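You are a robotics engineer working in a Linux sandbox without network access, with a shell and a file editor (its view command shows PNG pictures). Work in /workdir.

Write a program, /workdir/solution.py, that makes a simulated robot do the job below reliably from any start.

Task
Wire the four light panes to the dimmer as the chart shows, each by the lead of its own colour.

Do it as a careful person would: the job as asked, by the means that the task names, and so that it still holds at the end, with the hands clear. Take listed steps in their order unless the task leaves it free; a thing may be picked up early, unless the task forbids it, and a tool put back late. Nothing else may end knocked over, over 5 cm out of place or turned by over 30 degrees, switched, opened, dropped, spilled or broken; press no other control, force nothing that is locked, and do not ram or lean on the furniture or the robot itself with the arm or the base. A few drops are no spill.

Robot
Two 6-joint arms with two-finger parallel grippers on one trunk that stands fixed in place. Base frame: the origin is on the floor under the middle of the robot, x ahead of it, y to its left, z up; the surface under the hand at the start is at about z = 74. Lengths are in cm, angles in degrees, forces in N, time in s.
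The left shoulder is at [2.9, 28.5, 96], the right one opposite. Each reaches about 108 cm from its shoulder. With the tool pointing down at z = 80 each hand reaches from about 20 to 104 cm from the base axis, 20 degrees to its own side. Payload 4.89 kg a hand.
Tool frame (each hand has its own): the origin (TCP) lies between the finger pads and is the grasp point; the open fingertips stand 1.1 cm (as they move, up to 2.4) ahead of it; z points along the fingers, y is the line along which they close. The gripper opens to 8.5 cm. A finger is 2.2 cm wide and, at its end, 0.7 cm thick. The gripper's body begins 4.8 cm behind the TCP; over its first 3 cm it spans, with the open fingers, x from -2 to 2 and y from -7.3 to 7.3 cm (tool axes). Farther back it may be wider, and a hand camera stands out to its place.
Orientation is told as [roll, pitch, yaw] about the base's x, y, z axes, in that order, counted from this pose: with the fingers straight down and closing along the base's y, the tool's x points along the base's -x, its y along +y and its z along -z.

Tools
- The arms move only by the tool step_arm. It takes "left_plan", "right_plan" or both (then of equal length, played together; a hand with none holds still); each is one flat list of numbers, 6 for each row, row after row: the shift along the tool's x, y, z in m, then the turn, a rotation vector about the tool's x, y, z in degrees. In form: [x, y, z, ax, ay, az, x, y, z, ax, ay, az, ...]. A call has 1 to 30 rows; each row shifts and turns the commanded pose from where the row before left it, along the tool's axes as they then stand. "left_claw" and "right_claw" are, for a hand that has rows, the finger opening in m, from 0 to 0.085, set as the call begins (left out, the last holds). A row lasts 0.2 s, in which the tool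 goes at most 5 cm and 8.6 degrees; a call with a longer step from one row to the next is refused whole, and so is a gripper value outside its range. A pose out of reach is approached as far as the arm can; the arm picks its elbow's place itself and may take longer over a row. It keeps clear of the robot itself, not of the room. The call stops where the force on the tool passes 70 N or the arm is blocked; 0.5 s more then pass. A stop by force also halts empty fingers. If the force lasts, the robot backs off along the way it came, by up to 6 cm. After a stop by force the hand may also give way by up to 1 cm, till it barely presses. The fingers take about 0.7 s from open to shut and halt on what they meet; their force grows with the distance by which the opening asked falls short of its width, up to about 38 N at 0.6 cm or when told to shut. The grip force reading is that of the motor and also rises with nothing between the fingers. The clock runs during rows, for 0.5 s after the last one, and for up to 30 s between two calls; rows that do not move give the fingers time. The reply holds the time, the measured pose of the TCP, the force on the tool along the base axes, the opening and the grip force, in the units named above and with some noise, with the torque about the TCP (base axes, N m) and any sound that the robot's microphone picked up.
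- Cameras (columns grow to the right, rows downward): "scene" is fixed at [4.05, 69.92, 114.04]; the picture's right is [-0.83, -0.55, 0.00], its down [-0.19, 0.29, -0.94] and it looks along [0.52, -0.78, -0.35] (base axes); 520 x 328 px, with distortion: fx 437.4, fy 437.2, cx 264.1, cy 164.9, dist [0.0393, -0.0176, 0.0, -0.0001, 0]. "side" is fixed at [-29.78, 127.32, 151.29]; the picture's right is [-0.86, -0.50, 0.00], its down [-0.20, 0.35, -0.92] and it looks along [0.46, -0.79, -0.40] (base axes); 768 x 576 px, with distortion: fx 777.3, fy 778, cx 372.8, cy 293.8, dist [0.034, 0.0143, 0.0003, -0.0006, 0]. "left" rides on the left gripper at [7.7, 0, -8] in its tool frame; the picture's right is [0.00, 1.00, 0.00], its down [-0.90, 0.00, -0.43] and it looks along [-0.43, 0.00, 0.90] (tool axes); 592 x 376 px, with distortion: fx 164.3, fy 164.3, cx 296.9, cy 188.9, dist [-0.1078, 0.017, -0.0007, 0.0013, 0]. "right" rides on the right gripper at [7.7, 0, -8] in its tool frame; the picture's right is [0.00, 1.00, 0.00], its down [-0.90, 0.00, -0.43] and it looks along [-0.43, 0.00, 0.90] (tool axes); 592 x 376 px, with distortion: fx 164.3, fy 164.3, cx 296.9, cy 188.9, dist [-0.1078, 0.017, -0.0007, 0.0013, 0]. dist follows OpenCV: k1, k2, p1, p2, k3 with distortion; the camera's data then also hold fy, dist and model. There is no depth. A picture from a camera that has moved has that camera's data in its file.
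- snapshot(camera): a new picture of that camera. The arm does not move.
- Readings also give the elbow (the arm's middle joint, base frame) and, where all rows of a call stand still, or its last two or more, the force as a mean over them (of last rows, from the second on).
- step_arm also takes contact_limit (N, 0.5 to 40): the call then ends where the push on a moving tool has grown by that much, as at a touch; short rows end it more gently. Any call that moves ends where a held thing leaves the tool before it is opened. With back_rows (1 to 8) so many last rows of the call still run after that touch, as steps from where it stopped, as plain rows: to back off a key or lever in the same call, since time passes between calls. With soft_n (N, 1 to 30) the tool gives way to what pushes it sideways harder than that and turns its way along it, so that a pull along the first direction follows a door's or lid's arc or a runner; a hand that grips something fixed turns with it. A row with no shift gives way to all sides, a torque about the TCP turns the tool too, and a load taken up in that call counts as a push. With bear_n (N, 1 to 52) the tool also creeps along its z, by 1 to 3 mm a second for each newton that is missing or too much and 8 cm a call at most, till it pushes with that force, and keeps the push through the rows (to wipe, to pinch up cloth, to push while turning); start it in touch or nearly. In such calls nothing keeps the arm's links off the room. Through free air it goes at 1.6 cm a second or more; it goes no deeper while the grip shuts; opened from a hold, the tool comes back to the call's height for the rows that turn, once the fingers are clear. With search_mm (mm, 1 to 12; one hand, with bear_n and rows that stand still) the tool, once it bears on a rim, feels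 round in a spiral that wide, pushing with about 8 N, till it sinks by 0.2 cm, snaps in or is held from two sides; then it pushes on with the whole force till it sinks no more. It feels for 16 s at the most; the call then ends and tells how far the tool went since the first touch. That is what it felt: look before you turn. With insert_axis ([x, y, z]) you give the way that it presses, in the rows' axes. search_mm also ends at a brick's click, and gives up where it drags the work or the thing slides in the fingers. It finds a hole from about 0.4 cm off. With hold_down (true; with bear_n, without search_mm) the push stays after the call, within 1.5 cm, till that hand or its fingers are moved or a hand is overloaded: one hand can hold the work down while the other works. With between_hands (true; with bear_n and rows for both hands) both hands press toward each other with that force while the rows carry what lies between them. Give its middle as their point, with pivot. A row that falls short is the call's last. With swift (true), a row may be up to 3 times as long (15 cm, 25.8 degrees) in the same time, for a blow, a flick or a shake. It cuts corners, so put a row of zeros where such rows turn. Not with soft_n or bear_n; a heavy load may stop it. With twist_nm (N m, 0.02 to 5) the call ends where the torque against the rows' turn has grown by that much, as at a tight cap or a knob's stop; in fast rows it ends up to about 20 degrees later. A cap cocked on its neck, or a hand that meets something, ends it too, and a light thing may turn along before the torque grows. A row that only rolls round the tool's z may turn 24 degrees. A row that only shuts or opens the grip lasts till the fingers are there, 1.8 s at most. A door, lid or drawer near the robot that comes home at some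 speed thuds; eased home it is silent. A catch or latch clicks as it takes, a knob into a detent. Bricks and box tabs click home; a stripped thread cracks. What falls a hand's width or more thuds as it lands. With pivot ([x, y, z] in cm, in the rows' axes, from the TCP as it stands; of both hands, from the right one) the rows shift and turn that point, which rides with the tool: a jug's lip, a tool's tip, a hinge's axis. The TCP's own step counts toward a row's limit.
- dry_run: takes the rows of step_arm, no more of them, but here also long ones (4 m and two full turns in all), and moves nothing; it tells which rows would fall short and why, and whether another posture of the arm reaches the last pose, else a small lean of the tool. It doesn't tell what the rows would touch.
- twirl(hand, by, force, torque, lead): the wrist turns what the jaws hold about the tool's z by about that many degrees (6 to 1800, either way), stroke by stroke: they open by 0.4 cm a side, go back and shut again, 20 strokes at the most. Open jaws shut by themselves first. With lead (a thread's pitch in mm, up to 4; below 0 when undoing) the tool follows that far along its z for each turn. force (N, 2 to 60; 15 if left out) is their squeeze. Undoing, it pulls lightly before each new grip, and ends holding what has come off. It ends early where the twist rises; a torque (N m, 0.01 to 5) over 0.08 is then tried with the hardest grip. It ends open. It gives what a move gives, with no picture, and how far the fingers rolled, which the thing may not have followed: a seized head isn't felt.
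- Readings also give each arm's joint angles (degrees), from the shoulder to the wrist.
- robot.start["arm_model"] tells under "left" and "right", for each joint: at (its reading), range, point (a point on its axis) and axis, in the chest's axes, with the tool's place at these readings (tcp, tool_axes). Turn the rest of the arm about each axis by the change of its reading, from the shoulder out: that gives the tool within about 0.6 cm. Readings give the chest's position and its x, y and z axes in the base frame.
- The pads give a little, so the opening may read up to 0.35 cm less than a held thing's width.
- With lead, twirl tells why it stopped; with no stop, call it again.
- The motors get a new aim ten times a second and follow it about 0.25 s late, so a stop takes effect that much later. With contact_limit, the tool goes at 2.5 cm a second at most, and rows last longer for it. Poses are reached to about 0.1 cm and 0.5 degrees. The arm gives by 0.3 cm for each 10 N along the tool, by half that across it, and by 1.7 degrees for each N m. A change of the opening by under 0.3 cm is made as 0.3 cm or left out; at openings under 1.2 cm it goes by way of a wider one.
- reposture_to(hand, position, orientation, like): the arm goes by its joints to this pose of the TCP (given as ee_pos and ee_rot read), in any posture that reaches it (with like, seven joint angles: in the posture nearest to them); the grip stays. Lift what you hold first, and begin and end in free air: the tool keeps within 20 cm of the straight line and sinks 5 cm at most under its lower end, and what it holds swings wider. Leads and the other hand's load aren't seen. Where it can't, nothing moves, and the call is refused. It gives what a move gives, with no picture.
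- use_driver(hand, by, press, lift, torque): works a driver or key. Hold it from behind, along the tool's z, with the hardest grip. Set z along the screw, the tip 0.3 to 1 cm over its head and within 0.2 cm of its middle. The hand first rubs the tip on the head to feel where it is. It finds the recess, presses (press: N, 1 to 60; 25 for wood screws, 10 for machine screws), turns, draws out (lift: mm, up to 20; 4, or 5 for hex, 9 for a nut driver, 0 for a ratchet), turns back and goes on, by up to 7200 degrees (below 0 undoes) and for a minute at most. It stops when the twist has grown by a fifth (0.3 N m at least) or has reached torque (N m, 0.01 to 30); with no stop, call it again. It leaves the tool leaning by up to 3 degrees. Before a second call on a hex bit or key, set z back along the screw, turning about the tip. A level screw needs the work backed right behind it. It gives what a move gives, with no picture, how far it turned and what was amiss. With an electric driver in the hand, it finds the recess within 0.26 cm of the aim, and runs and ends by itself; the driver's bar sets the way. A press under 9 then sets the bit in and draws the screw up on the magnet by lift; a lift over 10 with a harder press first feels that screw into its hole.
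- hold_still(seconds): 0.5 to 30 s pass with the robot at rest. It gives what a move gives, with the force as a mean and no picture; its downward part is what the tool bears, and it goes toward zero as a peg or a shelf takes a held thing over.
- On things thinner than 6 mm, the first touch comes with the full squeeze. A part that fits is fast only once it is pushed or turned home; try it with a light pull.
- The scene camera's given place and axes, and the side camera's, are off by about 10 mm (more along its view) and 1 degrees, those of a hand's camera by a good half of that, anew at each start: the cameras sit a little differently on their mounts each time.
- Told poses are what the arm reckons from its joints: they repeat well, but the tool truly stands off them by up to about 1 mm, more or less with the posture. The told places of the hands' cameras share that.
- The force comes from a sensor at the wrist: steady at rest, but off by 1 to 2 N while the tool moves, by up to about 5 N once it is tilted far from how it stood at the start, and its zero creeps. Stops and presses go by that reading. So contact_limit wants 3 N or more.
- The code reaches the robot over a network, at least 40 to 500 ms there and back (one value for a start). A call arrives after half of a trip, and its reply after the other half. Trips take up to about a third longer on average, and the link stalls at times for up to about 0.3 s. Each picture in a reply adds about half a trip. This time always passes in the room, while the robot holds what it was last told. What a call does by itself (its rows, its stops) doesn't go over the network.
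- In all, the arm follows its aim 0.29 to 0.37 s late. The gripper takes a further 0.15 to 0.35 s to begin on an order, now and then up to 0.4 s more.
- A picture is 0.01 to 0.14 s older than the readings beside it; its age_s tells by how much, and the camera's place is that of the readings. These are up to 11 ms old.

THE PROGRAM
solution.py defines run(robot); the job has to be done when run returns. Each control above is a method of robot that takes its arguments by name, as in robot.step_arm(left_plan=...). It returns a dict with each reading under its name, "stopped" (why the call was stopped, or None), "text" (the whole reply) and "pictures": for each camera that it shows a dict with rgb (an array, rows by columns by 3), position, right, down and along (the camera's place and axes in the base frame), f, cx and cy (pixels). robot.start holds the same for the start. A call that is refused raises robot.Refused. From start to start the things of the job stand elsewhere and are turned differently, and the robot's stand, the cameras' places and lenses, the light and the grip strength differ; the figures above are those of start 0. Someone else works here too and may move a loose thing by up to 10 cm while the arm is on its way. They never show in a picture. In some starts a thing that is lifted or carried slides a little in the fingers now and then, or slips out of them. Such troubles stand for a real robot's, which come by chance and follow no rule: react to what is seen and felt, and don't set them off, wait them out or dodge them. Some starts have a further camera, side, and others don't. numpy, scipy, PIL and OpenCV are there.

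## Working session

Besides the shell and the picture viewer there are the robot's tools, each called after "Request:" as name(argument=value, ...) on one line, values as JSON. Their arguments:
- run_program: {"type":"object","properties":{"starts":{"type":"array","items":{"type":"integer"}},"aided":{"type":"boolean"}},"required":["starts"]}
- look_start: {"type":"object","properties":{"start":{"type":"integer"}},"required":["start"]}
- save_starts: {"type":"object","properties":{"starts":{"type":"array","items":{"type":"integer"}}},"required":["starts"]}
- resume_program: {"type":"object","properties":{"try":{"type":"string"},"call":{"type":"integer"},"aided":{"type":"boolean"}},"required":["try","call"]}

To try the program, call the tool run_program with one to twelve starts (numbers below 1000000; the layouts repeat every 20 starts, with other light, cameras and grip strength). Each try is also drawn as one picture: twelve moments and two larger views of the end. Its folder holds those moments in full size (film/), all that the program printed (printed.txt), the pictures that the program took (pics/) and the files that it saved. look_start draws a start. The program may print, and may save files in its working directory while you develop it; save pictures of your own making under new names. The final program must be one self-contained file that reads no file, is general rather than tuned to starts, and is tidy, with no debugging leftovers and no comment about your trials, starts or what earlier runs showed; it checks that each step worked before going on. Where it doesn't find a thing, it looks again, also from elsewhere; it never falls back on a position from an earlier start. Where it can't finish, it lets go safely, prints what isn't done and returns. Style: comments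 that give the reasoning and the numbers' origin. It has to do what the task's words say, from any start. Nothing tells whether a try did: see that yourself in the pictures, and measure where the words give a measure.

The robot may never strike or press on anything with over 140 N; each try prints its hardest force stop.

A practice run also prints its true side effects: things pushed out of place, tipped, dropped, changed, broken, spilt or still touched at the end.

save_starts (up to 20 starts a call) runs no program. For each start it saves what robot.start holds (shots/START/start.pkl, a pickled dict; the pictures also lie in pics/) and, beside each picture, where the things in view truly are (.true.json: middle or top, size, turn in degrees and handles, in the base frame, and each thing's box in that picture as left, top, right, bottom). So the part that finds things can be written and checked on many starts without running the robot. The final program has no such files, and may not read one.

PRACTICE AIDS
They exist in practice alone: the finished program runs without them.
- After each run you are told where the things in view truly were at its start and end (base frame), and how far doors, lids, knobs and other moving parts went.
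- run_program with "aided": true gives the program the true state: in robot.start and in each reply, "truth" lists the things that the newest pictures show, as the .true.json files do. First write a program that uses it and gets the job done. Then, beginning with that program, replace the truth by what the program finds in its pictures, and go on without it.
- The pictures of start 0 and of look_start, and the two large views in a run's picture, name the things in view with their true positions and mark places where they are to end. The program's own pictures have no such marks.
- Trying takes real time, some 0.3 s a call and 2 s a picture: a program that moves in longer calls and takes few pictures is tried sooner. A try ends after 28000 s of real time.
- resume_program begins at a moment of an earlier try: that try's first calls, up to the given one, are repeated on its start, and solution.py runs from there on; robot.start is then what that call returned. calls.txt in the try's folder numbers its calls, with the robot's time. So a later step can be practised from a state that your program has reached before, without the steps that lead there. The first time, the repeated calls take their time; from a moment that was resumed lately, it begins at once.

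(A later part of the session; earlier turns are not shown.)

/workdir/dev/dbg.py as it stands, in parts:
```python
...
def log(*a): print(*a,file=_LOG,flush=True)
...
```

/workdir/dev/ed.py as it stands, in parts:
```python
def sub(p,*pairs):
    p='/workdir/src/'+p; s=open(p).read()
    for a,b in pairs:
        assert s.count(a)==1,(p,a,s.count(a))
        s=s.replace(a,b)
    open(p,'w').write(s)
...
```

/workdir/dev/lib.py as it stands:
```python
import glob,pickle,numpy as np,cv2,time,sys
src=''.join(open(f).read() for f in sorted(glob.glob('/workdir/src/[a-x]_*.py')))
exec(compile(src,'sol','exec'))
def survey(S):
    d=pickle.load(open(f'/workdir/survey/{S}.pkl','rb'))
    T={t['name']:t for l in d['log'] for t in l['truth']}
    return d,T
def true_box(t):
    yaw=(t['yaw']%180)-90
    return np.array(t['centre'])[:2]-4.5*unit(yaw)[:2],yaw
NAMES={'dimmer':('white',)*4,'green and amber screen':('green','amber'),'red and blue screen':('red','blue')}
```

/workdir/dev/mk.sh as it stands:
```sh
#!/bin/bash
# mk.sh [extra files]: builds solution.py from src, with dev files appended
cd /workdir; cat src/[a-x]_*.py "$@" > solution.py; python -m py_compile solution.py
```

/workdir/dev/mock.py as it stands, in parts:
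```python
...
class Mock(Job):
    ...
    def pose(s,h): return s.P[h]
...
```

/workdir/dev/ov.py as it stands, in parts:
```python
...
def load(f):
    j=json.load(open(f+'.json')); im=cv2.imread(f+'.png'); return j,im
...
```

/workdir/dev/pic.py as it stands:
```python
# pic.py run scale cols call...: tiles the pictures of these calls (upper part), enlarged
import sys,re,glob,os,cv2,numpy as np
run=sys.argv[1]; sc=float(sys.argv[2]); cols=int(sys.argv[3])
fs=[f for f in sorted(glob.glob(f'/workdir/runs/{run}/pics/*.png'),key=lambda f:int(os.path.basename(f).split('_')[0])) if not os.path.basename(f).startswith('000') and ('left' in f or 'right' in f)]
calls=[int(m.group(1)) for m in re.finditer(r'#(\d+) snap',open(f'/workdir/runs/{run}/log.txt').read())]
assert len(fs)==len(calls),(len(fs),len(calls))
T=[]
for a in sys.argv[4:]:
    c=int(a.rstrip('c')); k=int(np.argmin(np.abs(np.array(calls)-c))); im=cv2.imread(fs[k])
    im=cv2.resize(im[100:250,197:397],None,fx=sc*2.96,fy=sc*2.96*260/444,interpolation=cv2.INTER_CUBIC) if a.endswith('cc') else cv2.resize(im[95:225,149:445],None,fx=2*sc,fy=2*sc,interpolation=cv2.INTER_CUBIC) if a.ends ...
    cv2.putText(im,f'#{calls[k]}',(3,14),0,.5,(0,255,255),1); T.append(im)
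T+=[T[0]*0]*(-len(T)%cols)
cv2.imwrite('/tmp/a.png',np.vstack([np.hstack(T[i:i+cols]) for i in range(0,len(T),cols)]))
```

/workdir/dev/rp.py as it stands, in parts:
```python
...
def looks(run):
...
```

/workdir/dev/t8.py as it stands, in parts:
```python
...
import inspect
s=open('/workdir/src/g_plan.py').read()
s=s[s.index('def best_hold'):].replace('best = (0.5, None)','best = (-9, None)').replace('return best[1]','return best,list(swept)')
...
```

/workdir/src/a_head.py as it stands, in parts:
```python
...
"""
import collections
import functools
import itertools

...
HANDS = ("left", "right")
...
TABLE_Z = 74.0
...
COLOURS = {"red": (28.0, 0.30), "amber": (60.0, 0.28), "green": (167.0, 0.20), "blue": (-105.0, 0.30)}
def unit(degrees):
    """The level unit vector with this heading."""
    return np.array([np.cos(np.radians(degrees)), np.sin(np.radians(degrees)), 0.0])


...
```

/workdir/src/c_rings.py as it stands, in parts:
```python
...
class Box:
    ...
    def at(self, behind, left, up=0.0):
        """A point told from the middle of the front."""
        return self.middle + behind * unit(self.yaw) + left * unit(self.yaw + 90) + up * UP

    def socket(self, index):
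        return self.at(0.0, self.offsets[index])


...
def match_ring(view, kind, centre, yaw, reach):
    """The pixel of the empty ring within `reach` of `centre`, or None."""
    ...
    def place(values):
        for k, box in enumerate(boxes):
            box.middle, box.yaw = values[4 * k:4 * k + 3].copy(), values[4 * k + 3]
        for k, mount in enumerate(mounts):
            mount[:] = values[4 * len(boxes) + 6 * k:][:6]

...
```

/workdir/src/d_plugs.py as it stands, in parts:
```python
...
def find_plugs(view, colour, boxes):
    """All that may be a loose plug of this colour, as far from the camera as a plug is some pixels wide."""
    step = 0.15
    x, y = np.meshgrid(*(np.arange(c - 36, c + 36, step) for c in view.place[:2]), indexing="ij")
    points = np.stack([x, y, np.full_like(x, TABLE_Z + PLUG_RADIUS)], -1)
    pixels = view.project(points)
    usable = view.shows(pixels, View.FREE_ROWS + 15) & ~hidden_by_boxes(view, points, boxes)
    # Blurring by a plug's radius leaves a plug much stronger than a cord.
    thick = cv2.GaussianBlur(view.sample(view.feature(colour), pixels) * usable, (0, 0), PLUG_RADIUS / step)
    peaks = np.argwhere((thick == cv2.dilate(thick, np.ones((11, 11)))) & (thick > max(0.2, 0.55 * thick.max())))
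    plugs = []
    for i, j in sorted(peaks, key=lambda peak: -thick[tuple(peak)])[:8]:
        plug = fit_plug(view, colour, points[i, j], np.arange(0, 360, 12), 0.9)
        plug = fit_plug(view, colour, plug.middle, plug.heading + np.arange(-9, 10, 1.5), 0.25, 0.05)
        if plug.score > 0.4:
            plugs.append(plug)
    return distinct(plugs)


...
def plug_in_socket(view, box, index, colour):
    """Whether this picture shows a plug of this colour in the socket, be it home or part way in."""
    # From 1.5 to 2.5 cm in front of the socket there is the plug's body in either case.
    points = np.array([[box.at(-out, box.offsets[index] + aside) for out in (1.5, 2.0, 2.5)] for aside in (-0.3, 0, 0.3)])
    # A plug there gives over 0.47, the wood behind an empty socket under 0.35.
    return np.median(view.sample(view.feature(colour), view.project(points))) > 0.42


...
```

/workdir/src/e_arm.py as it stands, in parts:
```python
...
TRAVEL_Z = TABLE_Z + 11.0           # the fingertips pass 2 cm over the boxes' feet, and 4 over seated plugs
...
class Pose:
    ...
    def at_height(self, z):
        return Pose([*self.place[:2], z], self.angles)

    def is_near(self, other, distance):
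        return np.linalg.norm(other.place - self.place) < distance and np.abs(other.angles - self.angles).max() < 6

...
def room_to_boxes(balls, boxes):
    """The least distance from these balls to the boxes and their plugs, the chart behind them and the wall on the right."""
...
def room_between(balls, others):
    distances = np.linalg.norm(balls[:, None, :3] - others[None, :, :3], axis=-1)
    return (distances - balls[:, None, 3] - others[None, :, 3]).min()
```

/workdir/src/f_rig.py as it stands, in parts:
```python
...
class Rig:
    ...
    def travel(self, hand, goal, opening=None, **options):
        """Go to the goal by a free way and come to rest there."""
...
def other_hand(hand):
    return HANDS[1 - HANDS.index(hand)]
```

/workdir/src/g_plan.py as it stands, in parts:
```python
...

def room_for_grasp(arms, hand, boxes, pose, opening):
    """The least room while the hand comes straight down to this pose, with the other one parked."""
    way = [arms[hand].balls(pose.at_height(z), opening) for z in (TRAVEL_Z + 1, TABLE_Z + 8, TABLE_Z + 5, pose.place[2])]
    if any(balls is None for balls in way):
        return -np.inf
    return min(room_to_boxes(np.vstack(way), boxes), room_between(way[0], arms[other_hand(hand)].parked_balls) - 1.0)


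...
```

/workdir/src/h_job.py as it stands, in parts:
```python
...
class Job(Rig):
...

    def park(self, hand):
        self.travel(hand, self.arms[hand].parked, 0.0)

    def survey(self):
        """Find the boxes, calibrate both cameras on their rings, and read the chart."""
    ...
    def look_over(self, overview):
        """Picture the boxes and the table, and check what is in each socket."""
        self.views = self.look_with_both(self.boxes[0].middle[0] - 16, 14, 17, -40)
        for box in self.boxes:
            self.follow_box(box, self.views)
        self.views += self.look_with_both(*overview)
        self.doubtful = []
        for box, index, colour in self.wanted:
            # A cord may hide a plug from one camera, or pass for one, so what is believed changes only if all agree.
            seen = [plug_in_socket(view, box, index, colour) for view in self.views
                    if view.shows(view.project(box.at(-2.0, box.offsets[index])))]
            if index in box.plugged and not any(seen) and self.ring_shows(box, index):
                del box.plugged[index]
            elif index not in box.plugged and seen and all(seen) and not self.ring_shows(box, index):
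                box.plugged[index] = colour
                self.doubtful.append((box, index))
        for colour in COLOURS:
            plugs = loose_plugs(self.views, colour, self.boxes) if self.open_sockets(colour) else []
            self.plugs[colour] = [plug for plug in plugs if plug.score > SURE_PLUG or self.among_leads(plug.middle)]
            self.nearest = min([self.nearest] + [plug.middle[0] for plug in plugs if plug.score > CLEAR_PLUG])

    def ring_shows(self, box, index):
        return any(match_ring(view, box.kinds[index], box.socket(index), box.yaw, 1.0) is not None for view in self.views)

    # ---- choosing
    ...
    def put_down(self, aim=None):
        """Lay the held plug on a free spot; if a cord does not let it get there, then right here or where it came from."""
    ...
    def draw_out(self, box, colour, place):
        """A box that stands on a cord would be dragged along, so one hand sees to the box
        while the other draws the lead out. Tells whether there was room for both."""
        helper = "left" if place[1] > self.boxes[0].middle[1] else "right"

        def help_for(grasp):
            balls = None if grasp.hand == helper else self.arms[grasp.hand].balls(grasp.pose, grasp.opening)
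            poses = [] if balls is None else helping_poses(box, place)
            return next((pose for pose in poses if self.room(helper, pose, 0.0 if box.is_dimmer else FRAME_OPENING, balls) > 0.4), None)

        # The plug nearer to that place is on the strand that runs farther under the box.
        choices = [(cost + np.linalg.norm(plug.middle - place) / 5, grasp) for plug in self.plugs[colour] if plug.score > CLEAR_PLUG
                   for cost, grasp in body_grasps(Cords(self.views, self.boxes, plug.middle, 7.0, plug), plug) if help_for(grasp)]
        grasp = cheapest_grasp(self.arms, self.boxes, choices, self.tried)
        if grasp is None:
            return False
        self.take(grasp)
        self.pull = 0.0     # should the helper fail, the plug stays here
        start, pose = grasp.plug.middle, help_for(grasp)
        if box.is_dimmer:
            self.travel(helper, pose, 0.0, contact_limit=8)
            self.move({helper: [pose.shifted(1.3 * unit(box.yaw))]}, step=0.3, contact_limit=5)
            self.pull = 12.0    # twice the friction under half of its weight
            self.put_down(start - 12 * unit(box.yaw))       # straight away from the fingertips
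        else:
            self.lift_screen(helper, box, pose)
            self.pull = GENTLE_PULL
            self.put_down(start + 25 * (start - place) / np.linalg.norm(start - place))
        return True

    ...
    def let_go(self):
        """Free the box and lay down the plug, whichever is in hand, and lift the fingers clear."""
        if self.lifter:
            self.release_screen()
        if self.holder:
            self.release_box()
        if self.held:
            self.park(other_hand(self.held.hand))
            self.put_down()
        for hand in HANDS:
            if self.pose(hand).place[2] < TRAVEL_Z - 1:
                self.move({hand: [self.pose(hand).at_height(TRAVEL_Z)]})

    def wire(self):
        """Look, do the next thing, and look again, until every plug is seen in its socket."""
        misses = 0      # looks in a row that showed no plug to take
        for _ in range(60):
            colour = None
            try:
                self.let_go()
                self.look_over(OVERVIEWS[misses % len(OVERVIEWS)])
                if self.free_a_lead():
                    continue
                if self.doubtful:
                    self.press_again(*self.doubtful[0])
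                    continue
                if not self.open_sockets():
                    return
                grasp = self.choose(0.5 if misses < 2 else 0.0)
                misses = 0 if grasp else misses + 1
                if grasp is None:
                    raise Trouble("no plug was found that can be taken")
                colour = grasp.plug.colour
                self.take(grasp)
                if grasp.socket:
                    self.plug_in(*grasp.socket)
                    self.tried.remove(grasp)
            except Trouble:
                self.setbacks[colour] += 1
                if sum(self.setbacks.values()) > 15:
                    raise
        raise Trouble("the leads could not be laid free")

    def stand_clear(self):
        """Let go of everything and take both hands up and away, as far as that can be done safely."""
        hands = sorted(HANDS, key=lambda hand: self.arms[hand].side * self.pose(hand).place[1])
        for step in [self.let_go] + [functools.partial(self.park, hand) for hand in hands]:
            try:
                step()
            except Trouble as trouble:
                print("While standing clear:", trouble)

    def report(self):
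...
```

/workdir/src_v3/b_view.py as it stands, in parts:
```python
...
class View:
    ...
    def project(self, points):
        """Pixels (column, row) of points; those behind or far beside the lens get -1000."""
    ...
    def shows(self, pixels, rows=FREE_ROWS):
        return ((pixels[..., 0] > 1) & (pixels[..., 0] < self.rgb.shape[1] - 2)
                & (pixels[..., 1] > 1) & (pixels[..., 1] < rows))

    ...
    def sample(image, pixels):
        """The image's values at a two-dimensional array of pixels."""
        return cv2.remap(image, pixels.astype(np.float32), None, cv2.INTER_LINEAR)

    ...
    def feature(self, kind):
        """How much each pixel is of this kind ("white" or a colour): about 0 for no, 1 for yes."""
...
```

```bash
cd /workdir; cat > dev/t12.py <<'E'
exec(open('/workdir/dev/rp.py').read())
import sys
# statistics of the socket evidence, by belief and truth
rows=[]
for run in sys.argv[1:]:
    for views,boxes,*rest in looks(run):
        truth=[np.array(c) for n,c in rest[0] if 'plug' in n and c is not None]
        for b in boxes:
            for i,k in enumerate(b.kinds):
                colour=['red','green','blue','amber'][i] if b.is_dimmer else k
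                there=any(np.linalg.norm(t-b.at(-1.3,b.offsets[i]))<1.5 for t in truth)
                vals=[]
                for v in views:
                    if v.shows(v.project(b.at(-2.0,b.offsets[i]))):
                        pts=np.array([[b.at(-o,b.offsets[i]+a) for o in (1.5,2,2.5)] for a in (-.3,0,.3)])
                        vals.append(float(np.median(v.sample(v.feature(colour),v.project(pts)))))
                    else: vals.append(np.nan)
                rings=[match_ring(v,k,b.socket(i),b.yaw,1.0) is not None for v in views]
                rows.append((run,views[0].call,b.kinds[0],i,colour,i in b.plugged,there,vals,rings))
pickle.dump(rows,open('/tmp/rows.pkl','wb'))
for r in rows:
    if r[5]!=r[6]: print(r[:7],np.round(r[7],2),r[8])
E
python dev/t12.py $(ls runs | grep 024_) | head -40
```

```text
('024_start6', 366, 'red', 0, 'red', False, True) [0.   0.04  nan  nan] [False, False, False, True]
('024_start6', 392, 'red', 0, 'red', False, True) [1.12 1.18  nan  nan] [False, False, False, True]
```

```bash
cd /workdir; python dev/pic.py 024_start6 1.3 2 366 367 371 393
```

```text
(no output)
```

View /tmp/a.png

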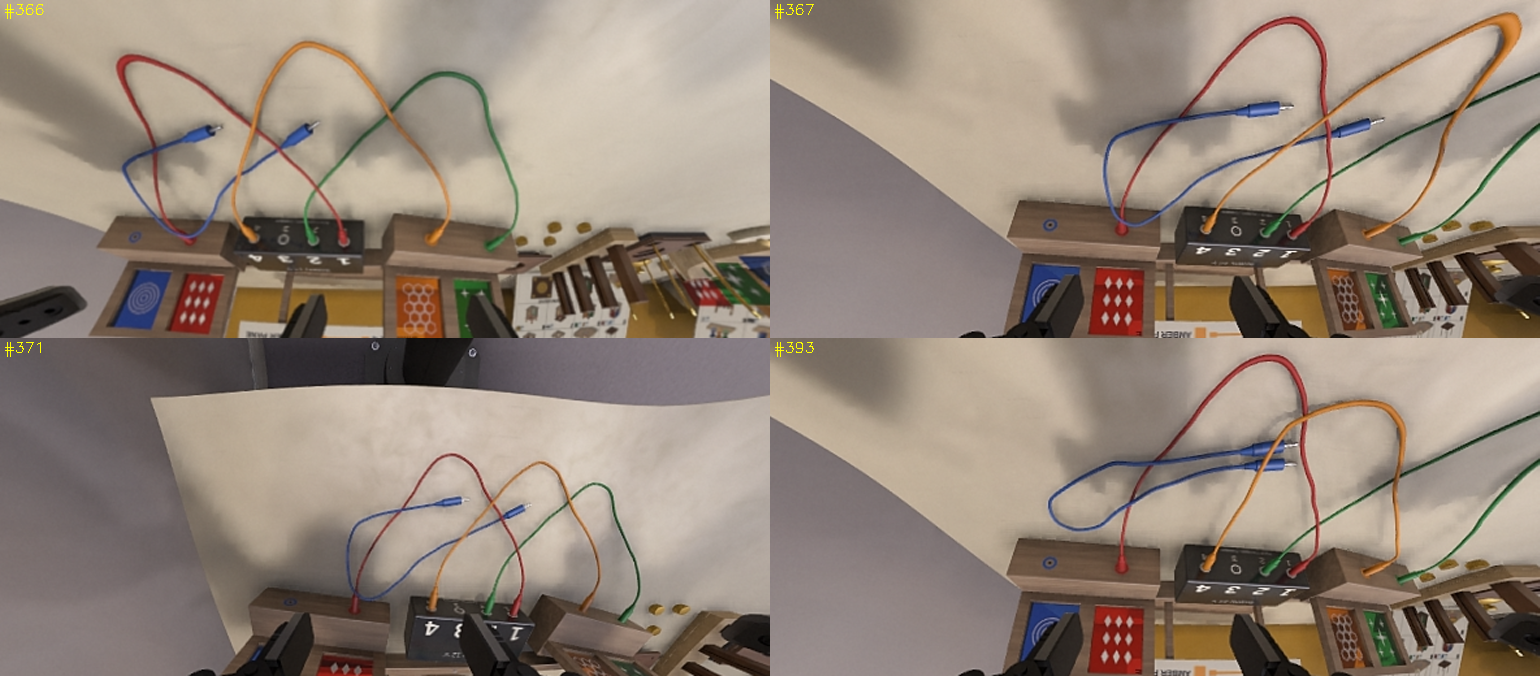

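```bash
cd /workdir; python - <<'E'
import pickle,numpy as np,collections
R=pickle.load(open('/tmp/rows.pkl','rb'))
for there in (True,False):
    X=np.array([r[8] for r in R if r[6]==there]); V=np.array([r[7] for r in R if r[6]==there])
    print(there,len(X),'ring per view',X.sum(0),'front any',X[:,:2].any(1).sum(),'any',X.any(1).sum(),'>=2',(X.sum(1)>=2).sum())
    print('  max val pct',np.nanpercentile(np.nanmax(V,1),[0,1,5,50,95,99,100]).round(2),' min val',np.nanpercentile(np.nanmin(V,1),[0,1,5,50,95,99,100]).round(2))
E
```

```text
True 697 ring per view [73 50  2 37] front any 96 any 134 >=2 28
  max val pct [0.04 1.05 1.1  1.19 1.2  1.2  1.2 ]  min val [0.   0.46 0.57 0.84 1.16 1.18 1.19]
False 767 ring per view [767 761 578 618] front any 767 any 767 >=2 761
  max val pct [0.   0.   0.   0.02 0.7  0.75 0.79]  min val [0.   0.   0.   0.   0.09 0.33 0.39]
```

```bash
cd /workdir; cat > dev/t13.py <<'E'
exec(open('/workdir/dev/rp.py').read())
import sys
T=[]
for run in sys.argv[1:]:
    views,boxes,*_=next(looks(run)); row=[]
    for v,s in ((views[2],1),(views[3],-1)):
        x,y=np.meshgrid(np.arange(62,22,-.11),boxes[0].middle[1]+(np.arange(45,0,-.11) if s>0 else np.arange(0,-45,-.11)),indexing='ij')
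        P=np.stack([x,y,np.full_like(x,74.15)],-1)
        im=cv2.remap(v.rgb/v.camera.white*200,v.project(P).astype(np.float32),None,cv2.INTER_CUBIC)
        row.append(np.clip(im,0,255).astype(np.uint8)[...,::-1])
    im=np.ascontiguousarray(np.hstack(row)); cv2.putText(im,run,(3,14),0,.5,(0,0,255),1); T.append(im)
T+=[T[0]*0]*(len(T)%2)
cv2.imwrite('/tmp/a.png',np.vstack([np.hstack(T[i:i+2]) for i in range(0,len(T),2)]))
E
python dev/t13.py 024_start6 024_start7 024_start8 024_start11 024_start18 024_start19
```

```text
(no output)
```

View /tmp/a.png

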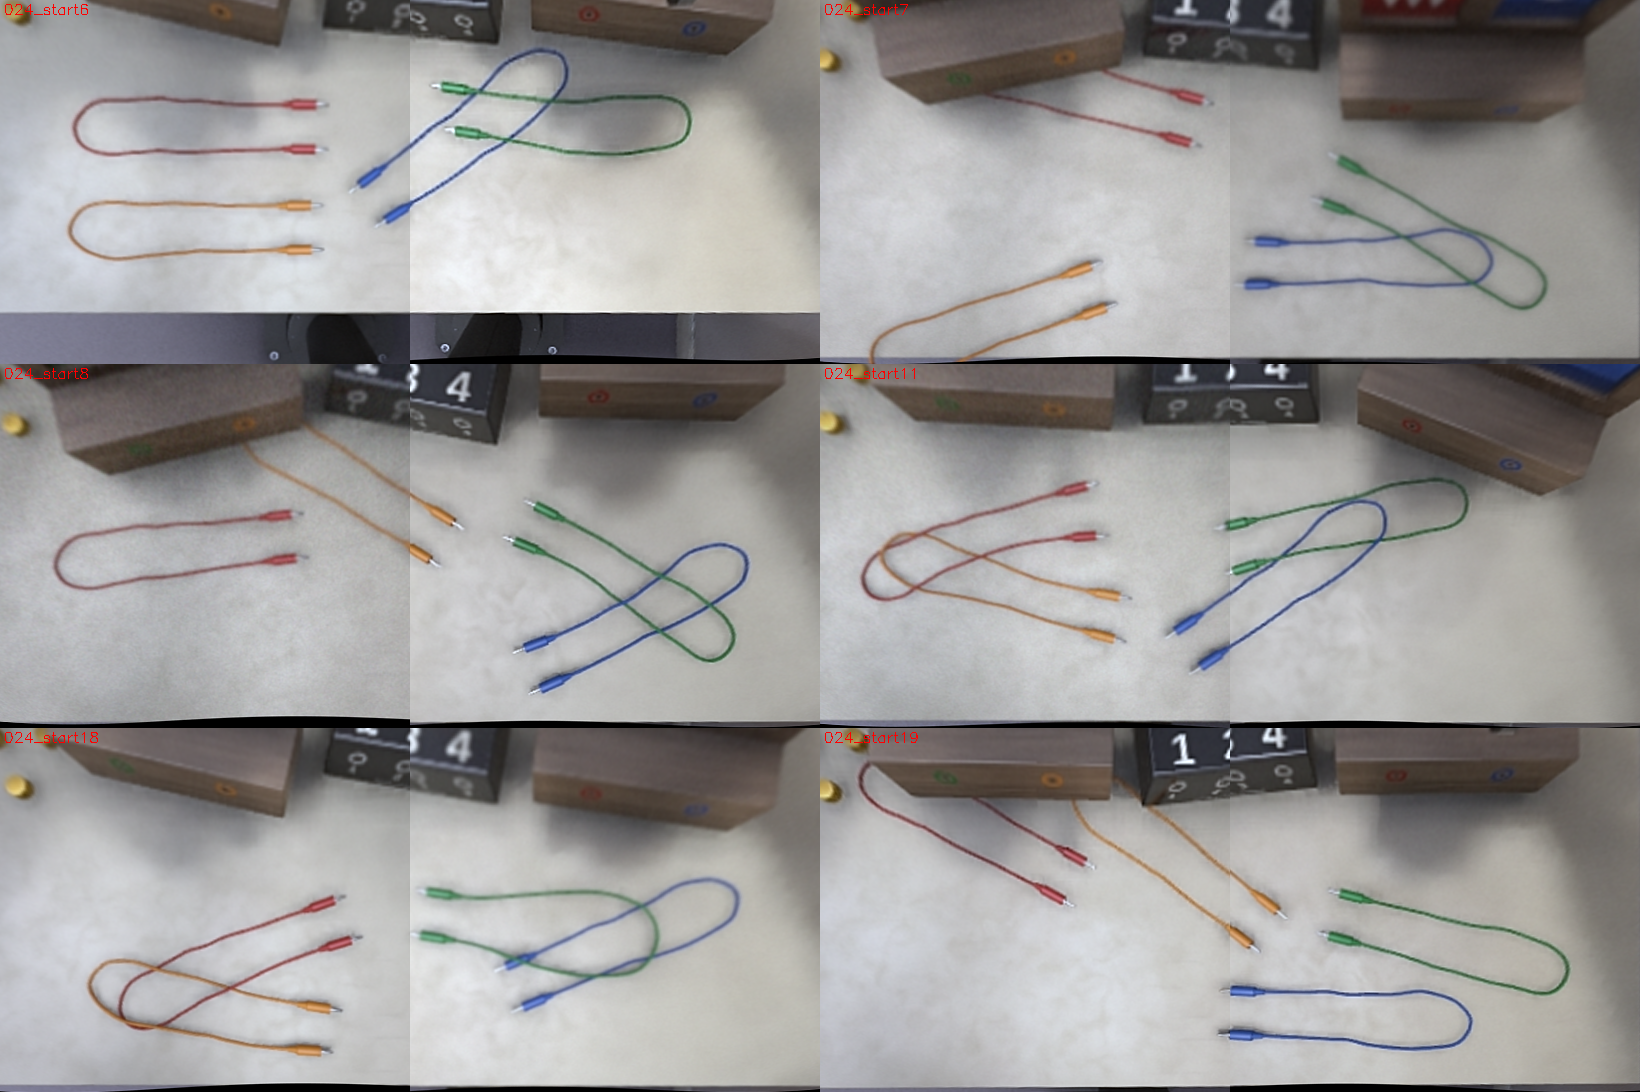

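```bash
cd /workdir; cat dev/boxes.py; for r in $(ls runs | grep 024_); do python - $r <<'E'
import sys,re,numpy as np
L=open(f'/workdir/runs/{sys.argv[1]}/log.txt').read()
out=[]
for k in ('white','red','green'):
    B=np.array([[*eval(m.group(1)),float(m.group(2))] for m in re.finditer(r'< follow_box True Box\(%s \[(.*?)\] (\S+)'%k,L)])
    d=np.linalg.norm(B[:,:2]-B[0,:2],axis=1); out.append(f'{k} {d[-1]:.1f}cm {B[-1,3]-B[0,3]:.0f}deg')
print(sys.argv[1],*out,sep=' | ')
E
done
```

```text
# boxes.py run: estimated and true box places at each look
import sys,pickle,numpy as np
for run in sys.argv[1:]:
  last=None
  for vs,bs,tr in pickle.load(open(f'/workdir/runs/{run}/looks.pkl','rb')):
    T={n:c for n,c in tr}; s=''
    for k,m,y,pl in bs:
        n={'white':'dimmer','red':'red and blue screen','green':'green and amber screen'}[k[0]]
        c=m[:2]+4.5*np.array([np.cos(np.radians(y)),np.sin(np.radians(y))]); t=T.get(n)
        s+=f' | {k[0][0]}{"".join(map(str,sorted(pl)))} {c[0]:.1f},{c[1]:.1f} {y:.0f}'+(f' true {t[0]:.1f},{t[1]:.1f}' if t else '')+(' BAD' if t and np.linalg.norm(c-t[:2])>.6 else '')
    if s!=last: print(vs[3][1],s)
    last=s
024_start10 | white 0.0cm -0deg | red 0.4cm 0deg | green 0.0cm 0deg
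024_start11 | white 0.1cm 0deg | red 0.1cm 0deg | green 0.0cm 1deg
024_start12 | white 0.1cm 0deg | red 0.2cm 0deg | green 0.1cm -0deg
024_start14 | white 0.1cm -0deg | red 0.3cm -0deg | green 0.2cm 0deg
024_start16 | white 0.0cm 0deg | red 0.0cm 0deg | green 0.0cm 0deg
024_start17 | white 0.0cm -0deg | red 0.1cm -0deg | green 0.2cm 0deg
024_start18 | white 0.2cm 0deg | red 0.0cm 0deg | green 0.0cm 0deg
024_start19 | white 0.0cm 0deg | red 0.2cm 0deg | green 0.6cm 2deg
024_start5 | white 0.0cm -0deg | red 0.1cm 0deg | green 0.4cm -0deg
024_start6 | white 0.0cm -0deg | red 0.5cm -3deg | green 0.0cm -0deg
024_start7 | white 0.2cm 0deg | red 0.0cm 0deg | green 0.1cm 0deg
024_start8 | white 0.4cm -2deg | red 0.1cm -0deg | green 0.4cm 0deg
```

```bash
cd /workdir; PYTHONPATH=dev python - <<'E'
from ed import *
sub('src/d_plugs.py',
('''    """Whether this picture shows a plug of this colour in the socket, be it home or part way in."""''',
 '''    """Whether this picture shows a plug of this colour in the socket, be it home or part way in.
    None if that place is out of view, or behind a cord of another colour."""'''),
('''    # A plug there gives over 0.47, the wood behind an empty socket under 0.35.
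    return np.median(view.sample(view.feature(colour), view.project(points))) > 0.42
''','''    pixels = view.project(points)
    shares = {kind: np.median(view.sample(view.feature(kind), pixels)) for kind in COLOURS}
    # A plug there gives over 0.47, the wood behind an empty socket under 0.35.
    showing = [kind for kind, share in shares.items() if share > 0.42]
    if not view.shows(pixels[1, 1]) or (showing and colour not in showing):
        return None
    return colour in showing
'''))
sub('src/h_job.py',
('''            seen = [plug_in_socket(view, box, index, colour) for view in self.views
                    if view.shows(view.project(box.at(-2.0, box.offsets[index])))]
            if index in box.plugged and not any(seen) and self.ring_shows(box, index):
''','''            seen = {plug_in_socket(view, box, index, colour) for view in self.views} - {None}
            if index in box.plugged and seen == {False} and self.ring_shows(box, index):
'''),
('''            elif index not in box.plugged and seen and all(seen) and not self.ring_shows(box, index):''',
 '''            elif index not in box.plugged and seen == {True} and not self.ring_shows(box, index):'''),
)
E
cat > dev/t12.py <<'E'
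exec(open('/workdir/dev/rp.py').read())
import sys,collections
C=collections.Counter()
for run in sys.argv[1:]:
    for views,boxes,*rest in looks(run):
        truth=[np.array(c) for n,c in rest[0] if 'plug' in n and c is not None]
        for b in boxes:
            for i,k in enumerate(b.kinds):
                colour=['red','green','blue','amber'][i] if b.is_dimmer else k
                there=any(np.linalg.norm(t-b.at(-1.3,b.offsets[i]))<1.5 for t in truth)
                seen=[plug_in_socket(v,b,i,colour) for v in views]
                s=frozenset(seen)-{None}
                C[there,tuple(sorted(s))]+=1
                if there and s!={True}: print(run,views[0].call,b.kinds[0],i,seen)
for k in sorted(C): print(k,C[k])
E
cat dev/lib.py | head -8; python dev/t12.py $(ls runs | grep 024_)
```

```text
import glob,pickle,numpy as np,cv2,time,sys
src=''.join(open(f).read() for f in sorted(glob.glob('/workdir/src/[a-x]_*.py')))
exec(compile(src,'sol','exec'))
def survey(S):
    d=pickle.load(open(f'/workdir/survey/{S}.pkl','rb'))
    T={t['name']:t for l in d['log'] for t in l['truth']}
    return d,T
def true_box(t):
024_start11 378 white 0 [np.True_, np.False_, np.True_, np.True_]
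024_start6 366 red 0 [np.False_, np.False_, np.False_, np.True_]
024_start8 752 white 2 [np.True_, np.False_, np.True_, np.True_]
024_start8 962 white 0 [np.False_, np.True_, np.True_, np.True_]
024_start8 962 white 2 [np.True_, np.False_, np.True_, np.True_]
024_start8 962 green 1 [np.True_, np.False_, np.True_, np.True_]
(False, (np.False_,)) 684
(False, (np.False_, np.True_)) 83
(True, (np.False_, np.True_)) 6
(True, (np.True_,)) 691Traceback (most recent call last):
  File "<stdin>", line 2, in <module>
  File "/workdir/dev/ed.py", line 2, in sub
    p='/workdir/src/'+p; s=open(p).read()
                           ~~~~^^^
FileNotFoundError: [Errno 2] No such file or directory: '/workdir/src/src/d_plugs.py'
```

```bash
cd /workdir; PYTHONPATH=dev python - <<'E'
from ed import *
sub('d_plugs.py',
('''    """Whether this picture shows a plug of this colour in the socket, be it home or part way in."""''',
 '''    """Whether this picture shows a plug of this colour in the socket, be it home or part way in.
    None if that place is out of view, or behind a cord of another colour."""'''),
('''    # A plug there gives over 0.47, the wood behind an empty socket under 0.35.
    return np.median(view.sample(view.feature(colour), view.project(points))) > 0.42
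''','''    pixels = view.project(points)
    # A plug there gives over 0.47, the wood behind an empty socket under 0.35.
    showing = [kind for kind in COLOURS if np.median(view.sample(view.feature(kind), pixels)) > 0.42]
    if not view.shows(pixels[1, 1]) or (showing and colour not in showing):
        return None
    return colour in showing
'''))
sub('h_job.py',
('''            seen = [plug_in_socket(view, box, index, colour) for view in self.views
                    if view.shows(view.project(box.at(-2.0, box.offsets[index])))]
            if index in box.plugged and not any(seen) and self.ring_shows(box, index):
''','''            seen = {plug_in_socket(view, box, index, colour) for view in self.views} - {None}
            if index in box.plugged and seen == {False} and self.ring_shows(box, index):
'''),
('''            elif index not in box.plugged and seen and all(seen) and not self.ring_shows(box, index):''',
 '''            elif index not in box.plugged and seen == {True} and not self.ring_shows(box, index):'''),
)
E
python dev/t12.py $(ls runs | grep 024_)
```

```text
024_start11 378 white 0 [True, False, True, True]
024_start6 366 red 0 [False, False, None, None]
024_start8 752 white 2 [True, False, True, True]
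024_start8 962 white 0 [False, True, True, True]
024_start8 962 white 2 [True, False, True, True]
024_start8 962 green 1 [True, False, True, True]
(False, (False,)) 684
(False, (False, True)) 83
(True, (False,)) 1
(True, (False, True)) 5
(True, (True,)) 691
```

```bash
cd /workdir; PYTHONPATH=dev python - <<'E'
from ed import *
sub('d_plugs.py',
('''    """Whether this picture shows a plug of this colour in the socket, be it home or part way in.
    None if that place is out of view, or behind a cord of another colour."""''',
'''    """Whether this picture shows a plug of this colour in the socket, be it home or part way in."""'''),
('''    pixels = view.project(points)
    # A plug there gives over 0.47, the wood behind an empty socket under 0.35.
    showing = [kind for kind in COLOURS if np.median(view.sample(view.feature(kind), pixels)) > 0.42]
    if not view.shows(pixels[1, 1]) or (showing and colour not in showing):
        return None
    return colour in showing
''','''    # A plug there gives over 0.47, the wood behind an empty socket under 0.35.
    return np.median(view.sample(view.feature(colour), view.project(points))) > 0.42
'''))
sub('h_job.py',
('''            seen = {plug_in_socket(view, box, index, colour) for view in self.views} - {None}
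''','''            seen = {plug_in_socket(view, box, index, colour) for view in self.views
                    if view.shows(view.project(box.at(-2.0, box.offsets[index])))}
'''),
('''        return any(match_ring(view, box.kinds[index], box.socket(index), box.yaw, 1.0) is not None for view in self.views)
''','''        """Whether the socket looks empty from the front; from above, a plug may pass for the ring."""
        return any(match_ring(view, box.kinds[index], box.socket(index), box.yaw, 1.0) is not None for view in self.views[:2])
'''),
# helper clear of the whole way up
('''            balls = None if grasp.hand == helper else self.arms[grasp.hand].balls(grasp.pose, grasp.opening)
''','''            balls = None if grasp.hand == helper else way_down(self.arms[grasp.hand], grasp.pose, grasp.opening)
'''),
('''            self.put_down(start - 12 * unit(box.yaw))       # straight away from the fingertips
''','''            self.put_down(start - 12 * unit(box.yaw))       # straight away from the fingertips
            self.park(helper)
'''),
)
sub('g_plan.py',
('''def room_for_grasp(arms, hand, boxes, pose, opening):
    """The least room while the hand comes straight down to this pose, with the other one parked."""
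    way = [arms[hand].balls(pose.at_height(z), opening) for z in (TRAVEL_Z + 1, TABLE_Z + 8, TABLE_Z + 5, pose.place[2])]
    if any(balls is None for balls in way):
        return -np.inf
    return min(room_to_boxes(np.vstack(way), boxes), room_between(way[0], arms[other_hand(hand)].parked_balls) - 1.0)
''','''def way_down(arm, pose, opening):
    """Balls that fill the arm's way straight down to this pose on the table; None if it is out of reach."""
    way = [arm.balls(pose.at_height(z), opening) for z in (TRAVEL_Z + 1, TABLE_Z + 8, TABLE_Z + 5, pose.place[2])]
    return None if any(balls is None for balls in way) else np.vstack(way)


def room_for_grasp(arms, hand, boxes, pose, opening):
    """The least room while the hand comes down to this pose, with the other one parked."""
    balls = way_down(arms[hand], pose, opening)
    if balls is None:
        return -np.inf
    return min(room_to_boxes(balls, boxes), room_between(balls, arms[other_hand(hand)].parked_balls) - 1.0)
'''))
E
cat dev/mock2.py; cat dev/mock.py | head -70
```

```text
from mock import *
from t16 import views_of
class M2(Mock):
    def aim(s,g): return g
    def settle(s,*a): pass
    def force(s,h): return np.array([0,0,-10. if s.lifter==h else 45])
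    def grip(s,h,o): s.G[h]=o if o else (1.3 if s.lifter==h else 1.08)
    def move(s,routes,*a,**o):
        for h,r in routes.items():
            if r: print('      ',h,[(p.place.round().tolist(),round(p.angles[2])) for p in r[-1:]]) if V else 0
        return Mock.move(s,routes,*a,**o)
V=0
for S in map(int,sys.argv[1:]):
    d,views,boxes=views_of(S); J=M2(d['start']); J.boxes=boxes; J.views=views
    J.wanted=[(boxes[0],i,c) for i,c in enumerate(['red','green','blue','amber'])]+[(b,i,c) for b in boxes[1:] for i,c in enumerate(b.kinds)]
    J.nearest=min(p.middle[0] for c in COLOURS for p in loose_plugs(views,c,boxes) if p.score>.85)
    J.unchecked=list(itertools.product(boxes,COLOURS)); J.plugs={c:loose_plugs(views,c,boxes) for c in COLOURS}
    while True:
        J.P={h:J.station(h,47,14,24,0) for h in HANDS}; J.G={h:8.5 for h in HANDS}
        t=time.time()
        try:
            if not J.free_a_lead(): break
            print(round(time.time()-t,1),end='s '); g=J.tried[-1]; l=other_hand(g.hand)
            print(S,g.plug.colour,'grasp',g.hand,g.pose.place.round(1),g.pose.angles.round(),'->',J.P[g.hand].place.round(1),J.P[g.hand].angles.round(),'helper',J.P[l].place.round(1),J.P[l].angles.round(),'room',round(room_between(J.arms[l].balls(J.P[l],1.4),J.arms[g.hand].balls(g.pose,1.1)),1),'nearest',round(J.nearest,1))
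            J.let_go(); J.look_with_both(boxes[0].middle[0]-16,14,17,-40)
        except Trouble as e: print(S,'TROUBLE',e); J.lifter=J.held=None
from lib import *
C=pickle.load(open('/workdir/dev/cal.pkl','rb'))
class Mock(Job):
    """kinematic stand-in: moves always succeed"""
    def __init__(s,start):
        class R: pass
        r=R(); r.start=start; super().__init__(r)
        s.P={h:Rig.pose(s,h) for h in HANDS}; s.G={h:8.5 for h in HANDS}; s.minroom=9; s.trace=[]
    def pose(s,h): return s.P[h]
    def gap(s,h): return s.G[h]
    def force(s,h): return np.array([0,0,45.])
    def heard(s,x): return x=='snap'
    def look(s,h): return None
    def move(s,routes,opening=None,step=4,rest=0,**o):
        for h,r in routes.items():
            if opening is not None: s.G[h]=opening
            if r: s.P[h]=r[-1]; s.trace.append((h,len(r)))
        if o.get('contact_limit')==4 and s.holder==h: s.P[h]=s.P[h].shifted(.6*UP); return 'touch'
if __name__=='__main__':
  for S in map(int,sys.argv[1:]) if sys.argv[1:] else range(20):
    d,T=survey(S); M,bs=C[S]; t0=time.time(); out=f'{S:2d}'
    J=Mock(d['start']); J.boxes=boxes=[Box(*b) for b in bs]
    for b in boxes:
        for i in range(len(b.kinds)):
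            for bb in boxes: bb.plugged={k:'red' for k in range(len(bb.kinds)) if not(bb is b and k==i)}
            hand=plugging_hand(b,i); st='over'
            try:
                J.P={h:J.station(h,47,14,24,0) for h in HANDS}; J.G={h:8.5 for h in HANDS}; J.holder=None
                st='park'; J.park(other_hand(hand))
                J.P[hand]=Pose([40,0,GRASP_Z],[0,0,-80]); J.G[hand]=1.08; J.held=Grasp(Plug('red',np.zeros(3),0,1),hand,J.P[hand])
                st='face26'; next(J.face_socket(b,i,26.0))
                st='hold'; roll=J.hold_box(b,i); hp=J.P[other_hand(hand)]; n=J.trace[-3][1]
                st='face19'; next(J.face_socket(b,i,19.5))
                st='carry'; J.carry(hand,plugging_pose(b,i,-.8,roll))
                J.P[hand]=plugging_pose(b,i,1.4,roll); r=J.room(hand,J.P[hand],1.1,J.arms[other_hand(hand)].balls(hp,0)); 
                st='push'; J.push_home(b,i)
                st='after'; J.look_with_both(boxes[0].middle[0]-16,14,17,-40); J.look_with_both(*OVERVIEWS[0])
                st='again'; J.shut_on=lambda g:setattr(J,'held',g); J.press_again(b,i)
                out+=f' ok{n}'+('R' if roll else '')
            except (Trouble,StopIteration) as e: out+=f' [{b.kinds[0]}{i} {st} {e}]'
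    print(out,round(time.time()-t0),flush=True)
```

```bash
cd /workdir; PYTHONPATH=dev python - <<'E'
from ed import *
sub('a_head.py',('import collections\nimport functools','import collections\nimport contextlib\nimport functools'))
sub('h_job.py',
('''        if self.held:
            self.park(other_hand(self.held.hand))
            self.put_down()
''','''        if self.held:
            with contextlib.suppress(Trouble):      # the plug has to go down even if the other hand cannot make room
                self.park(other_hand(self.held.hand))
            self.put_down()
'''),
('''        for _ in range(60):
            colour = None''','''        for _ in range(100):
            colour = None'''),
('''                if sum(self.setbacks.values()) > 15:
                    raise
''','''                if sum(self.setbacks.values()) > 25:
                    raise
                self.stand_clear()
'''),
('''        """Let go of everything and take both hands up and away, as far as that can be done safely."""
        hands = sorted(HANDS, key=lambda hand: self.arms[hand].side * self.pose(hand).place[1])
        for step in [self.let_go] + [functools.partial(self.park, hand) for hand in hands]:
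            try:
                step()
            except Trouble as trouble:
                print("While standing clear:", trouble)
''','''        """Let go of everything and take both hands up and away, as far as that can be done safely."""
        with contextlib.suppress(Trouble):
            self.let_go()
        # The hand that is farther over to the other side goes first; if the other is in its way, it tries again.
        for hand in 2 * sorted(HANDS, key=lambda hand: self.arms[hand].side * self.pose(hand).place[1]):
            with contextlib.suppress(Trouble):
                self.park(hand)
'''),
('''    def park(self, hand):
        self.travel(hand, self.arms[hand].parked, 0.0)
''','''    def park(self, hand):
        if not self.pose(hand).is_near(self.arms[hand].parked, 1.0):
            self.travel(hand, self.arms[hand].parked, 0.0)
'''),
)
E
cd dev; timeout 500 python mock2.py 5 7 8 10 12 14 16 19
```

```text
3.3s 5 red grasp right [49.2  7.7 76.5] [ 0.  0. 87.] -> [ 35.2 -10.3  76.6] [ 0.  0. 87.] helper [57.3 25.5 95.3] [  0.   0. -68.] room 8.6 nearest 25.8
3.3s 7 red grasp right [46.7  5.4 76.5] [ 0.  0. 75.] -> [ 28.7 -12.6  76.6] [ 0.  0. 75.] helper [58.3 23.1 95.4] [  0.   0. -79.] room 10.0 nearest 27.9
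3.3s 8 amber grasp right [41.3 -0.6 76.5] [ 0.  0. 58.] -> [27.3 -8.6 76.6] [ 0.  0. 58.] helper [57.9 24.6 95.3] [  0.   0. -76.] room 18.9 nearest 27.2
3.5s 10 green grasp left [ 43.8 -10.2  76.5] [  0.   0. -80.] -> [35.8  7.8 76.6] [  0.   0. -80.] helper [ 57.5 -26.8  95.3] [ 0.  0. 64.] room 10.0 nearest 25.6
3.3s 12 green grasp left [43.5 -3.7 76.5] [  0.   0. -64.] -> [37.5 14.3 76.6] [  0.   0. -64.] helper [ 58.2 -24.4  95.2] [ 0.  0. 79.] room 14.2 nearest 27.9
3.4s 14 green grasp left [47.4 -9.9 76.5] [  0.   0. -66.] -> [33.4  8.1 76.6] [  0.   0. -66.] helper [ 61.6 -23.1  95.3] [  0.   0. -86.] room 6.3 nearest 32.8
4.0s 16 red grasp right [53.4 -1.1 76.7] [  0. -20.  50.] -> [41.4 -1.1 76.8] [  0. -20.  50.] helper [ 36.  38. 118.] [0. 0. 0.] room 41.9 nearest 33.4
3.0s 16 red grasp right [49.3  0.9 76.5] [ 0.  0. 74.] -> [ 43.3 -17.1  76.6] [ 0.  0. 74.] helper [66.4 24.  95.2] [  0.   0. -86.] room 17.3 nearest 33.4
3.6s 19 amber grasp right [42.8 -9.7 76.5] [ 0.  0. 52.] -> [30.8 -1.7 76.6] [ 0.  0. 52.] helper [ 36.  38. 118.] [0. 0. 0.] room 42.2 nearest 28.5
3.0s 19 red grasp right [47.5 10.6 76.5] [ 0.  0. 62.] -> [35.5 -3.4 76.6] [ 0.  0. 62.] helper [60.2 18.3 95.3] [ 0.  0. 89.] room 3.8 nearest 28.5
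3.0s 19 amber grasp right [39.  -6.8 76.5] [ 0.  0. 52.] -> [ 33.  -22.8  76.6] [ 0.  0. 12.] helper [60.2 18.3 95.3] [ 0.  0. 89.] room 18.6 nearest 28.5
```

```bash
cd /workdir; dev/mk.sh dev/dbg.py
```

```text
(no output)
```

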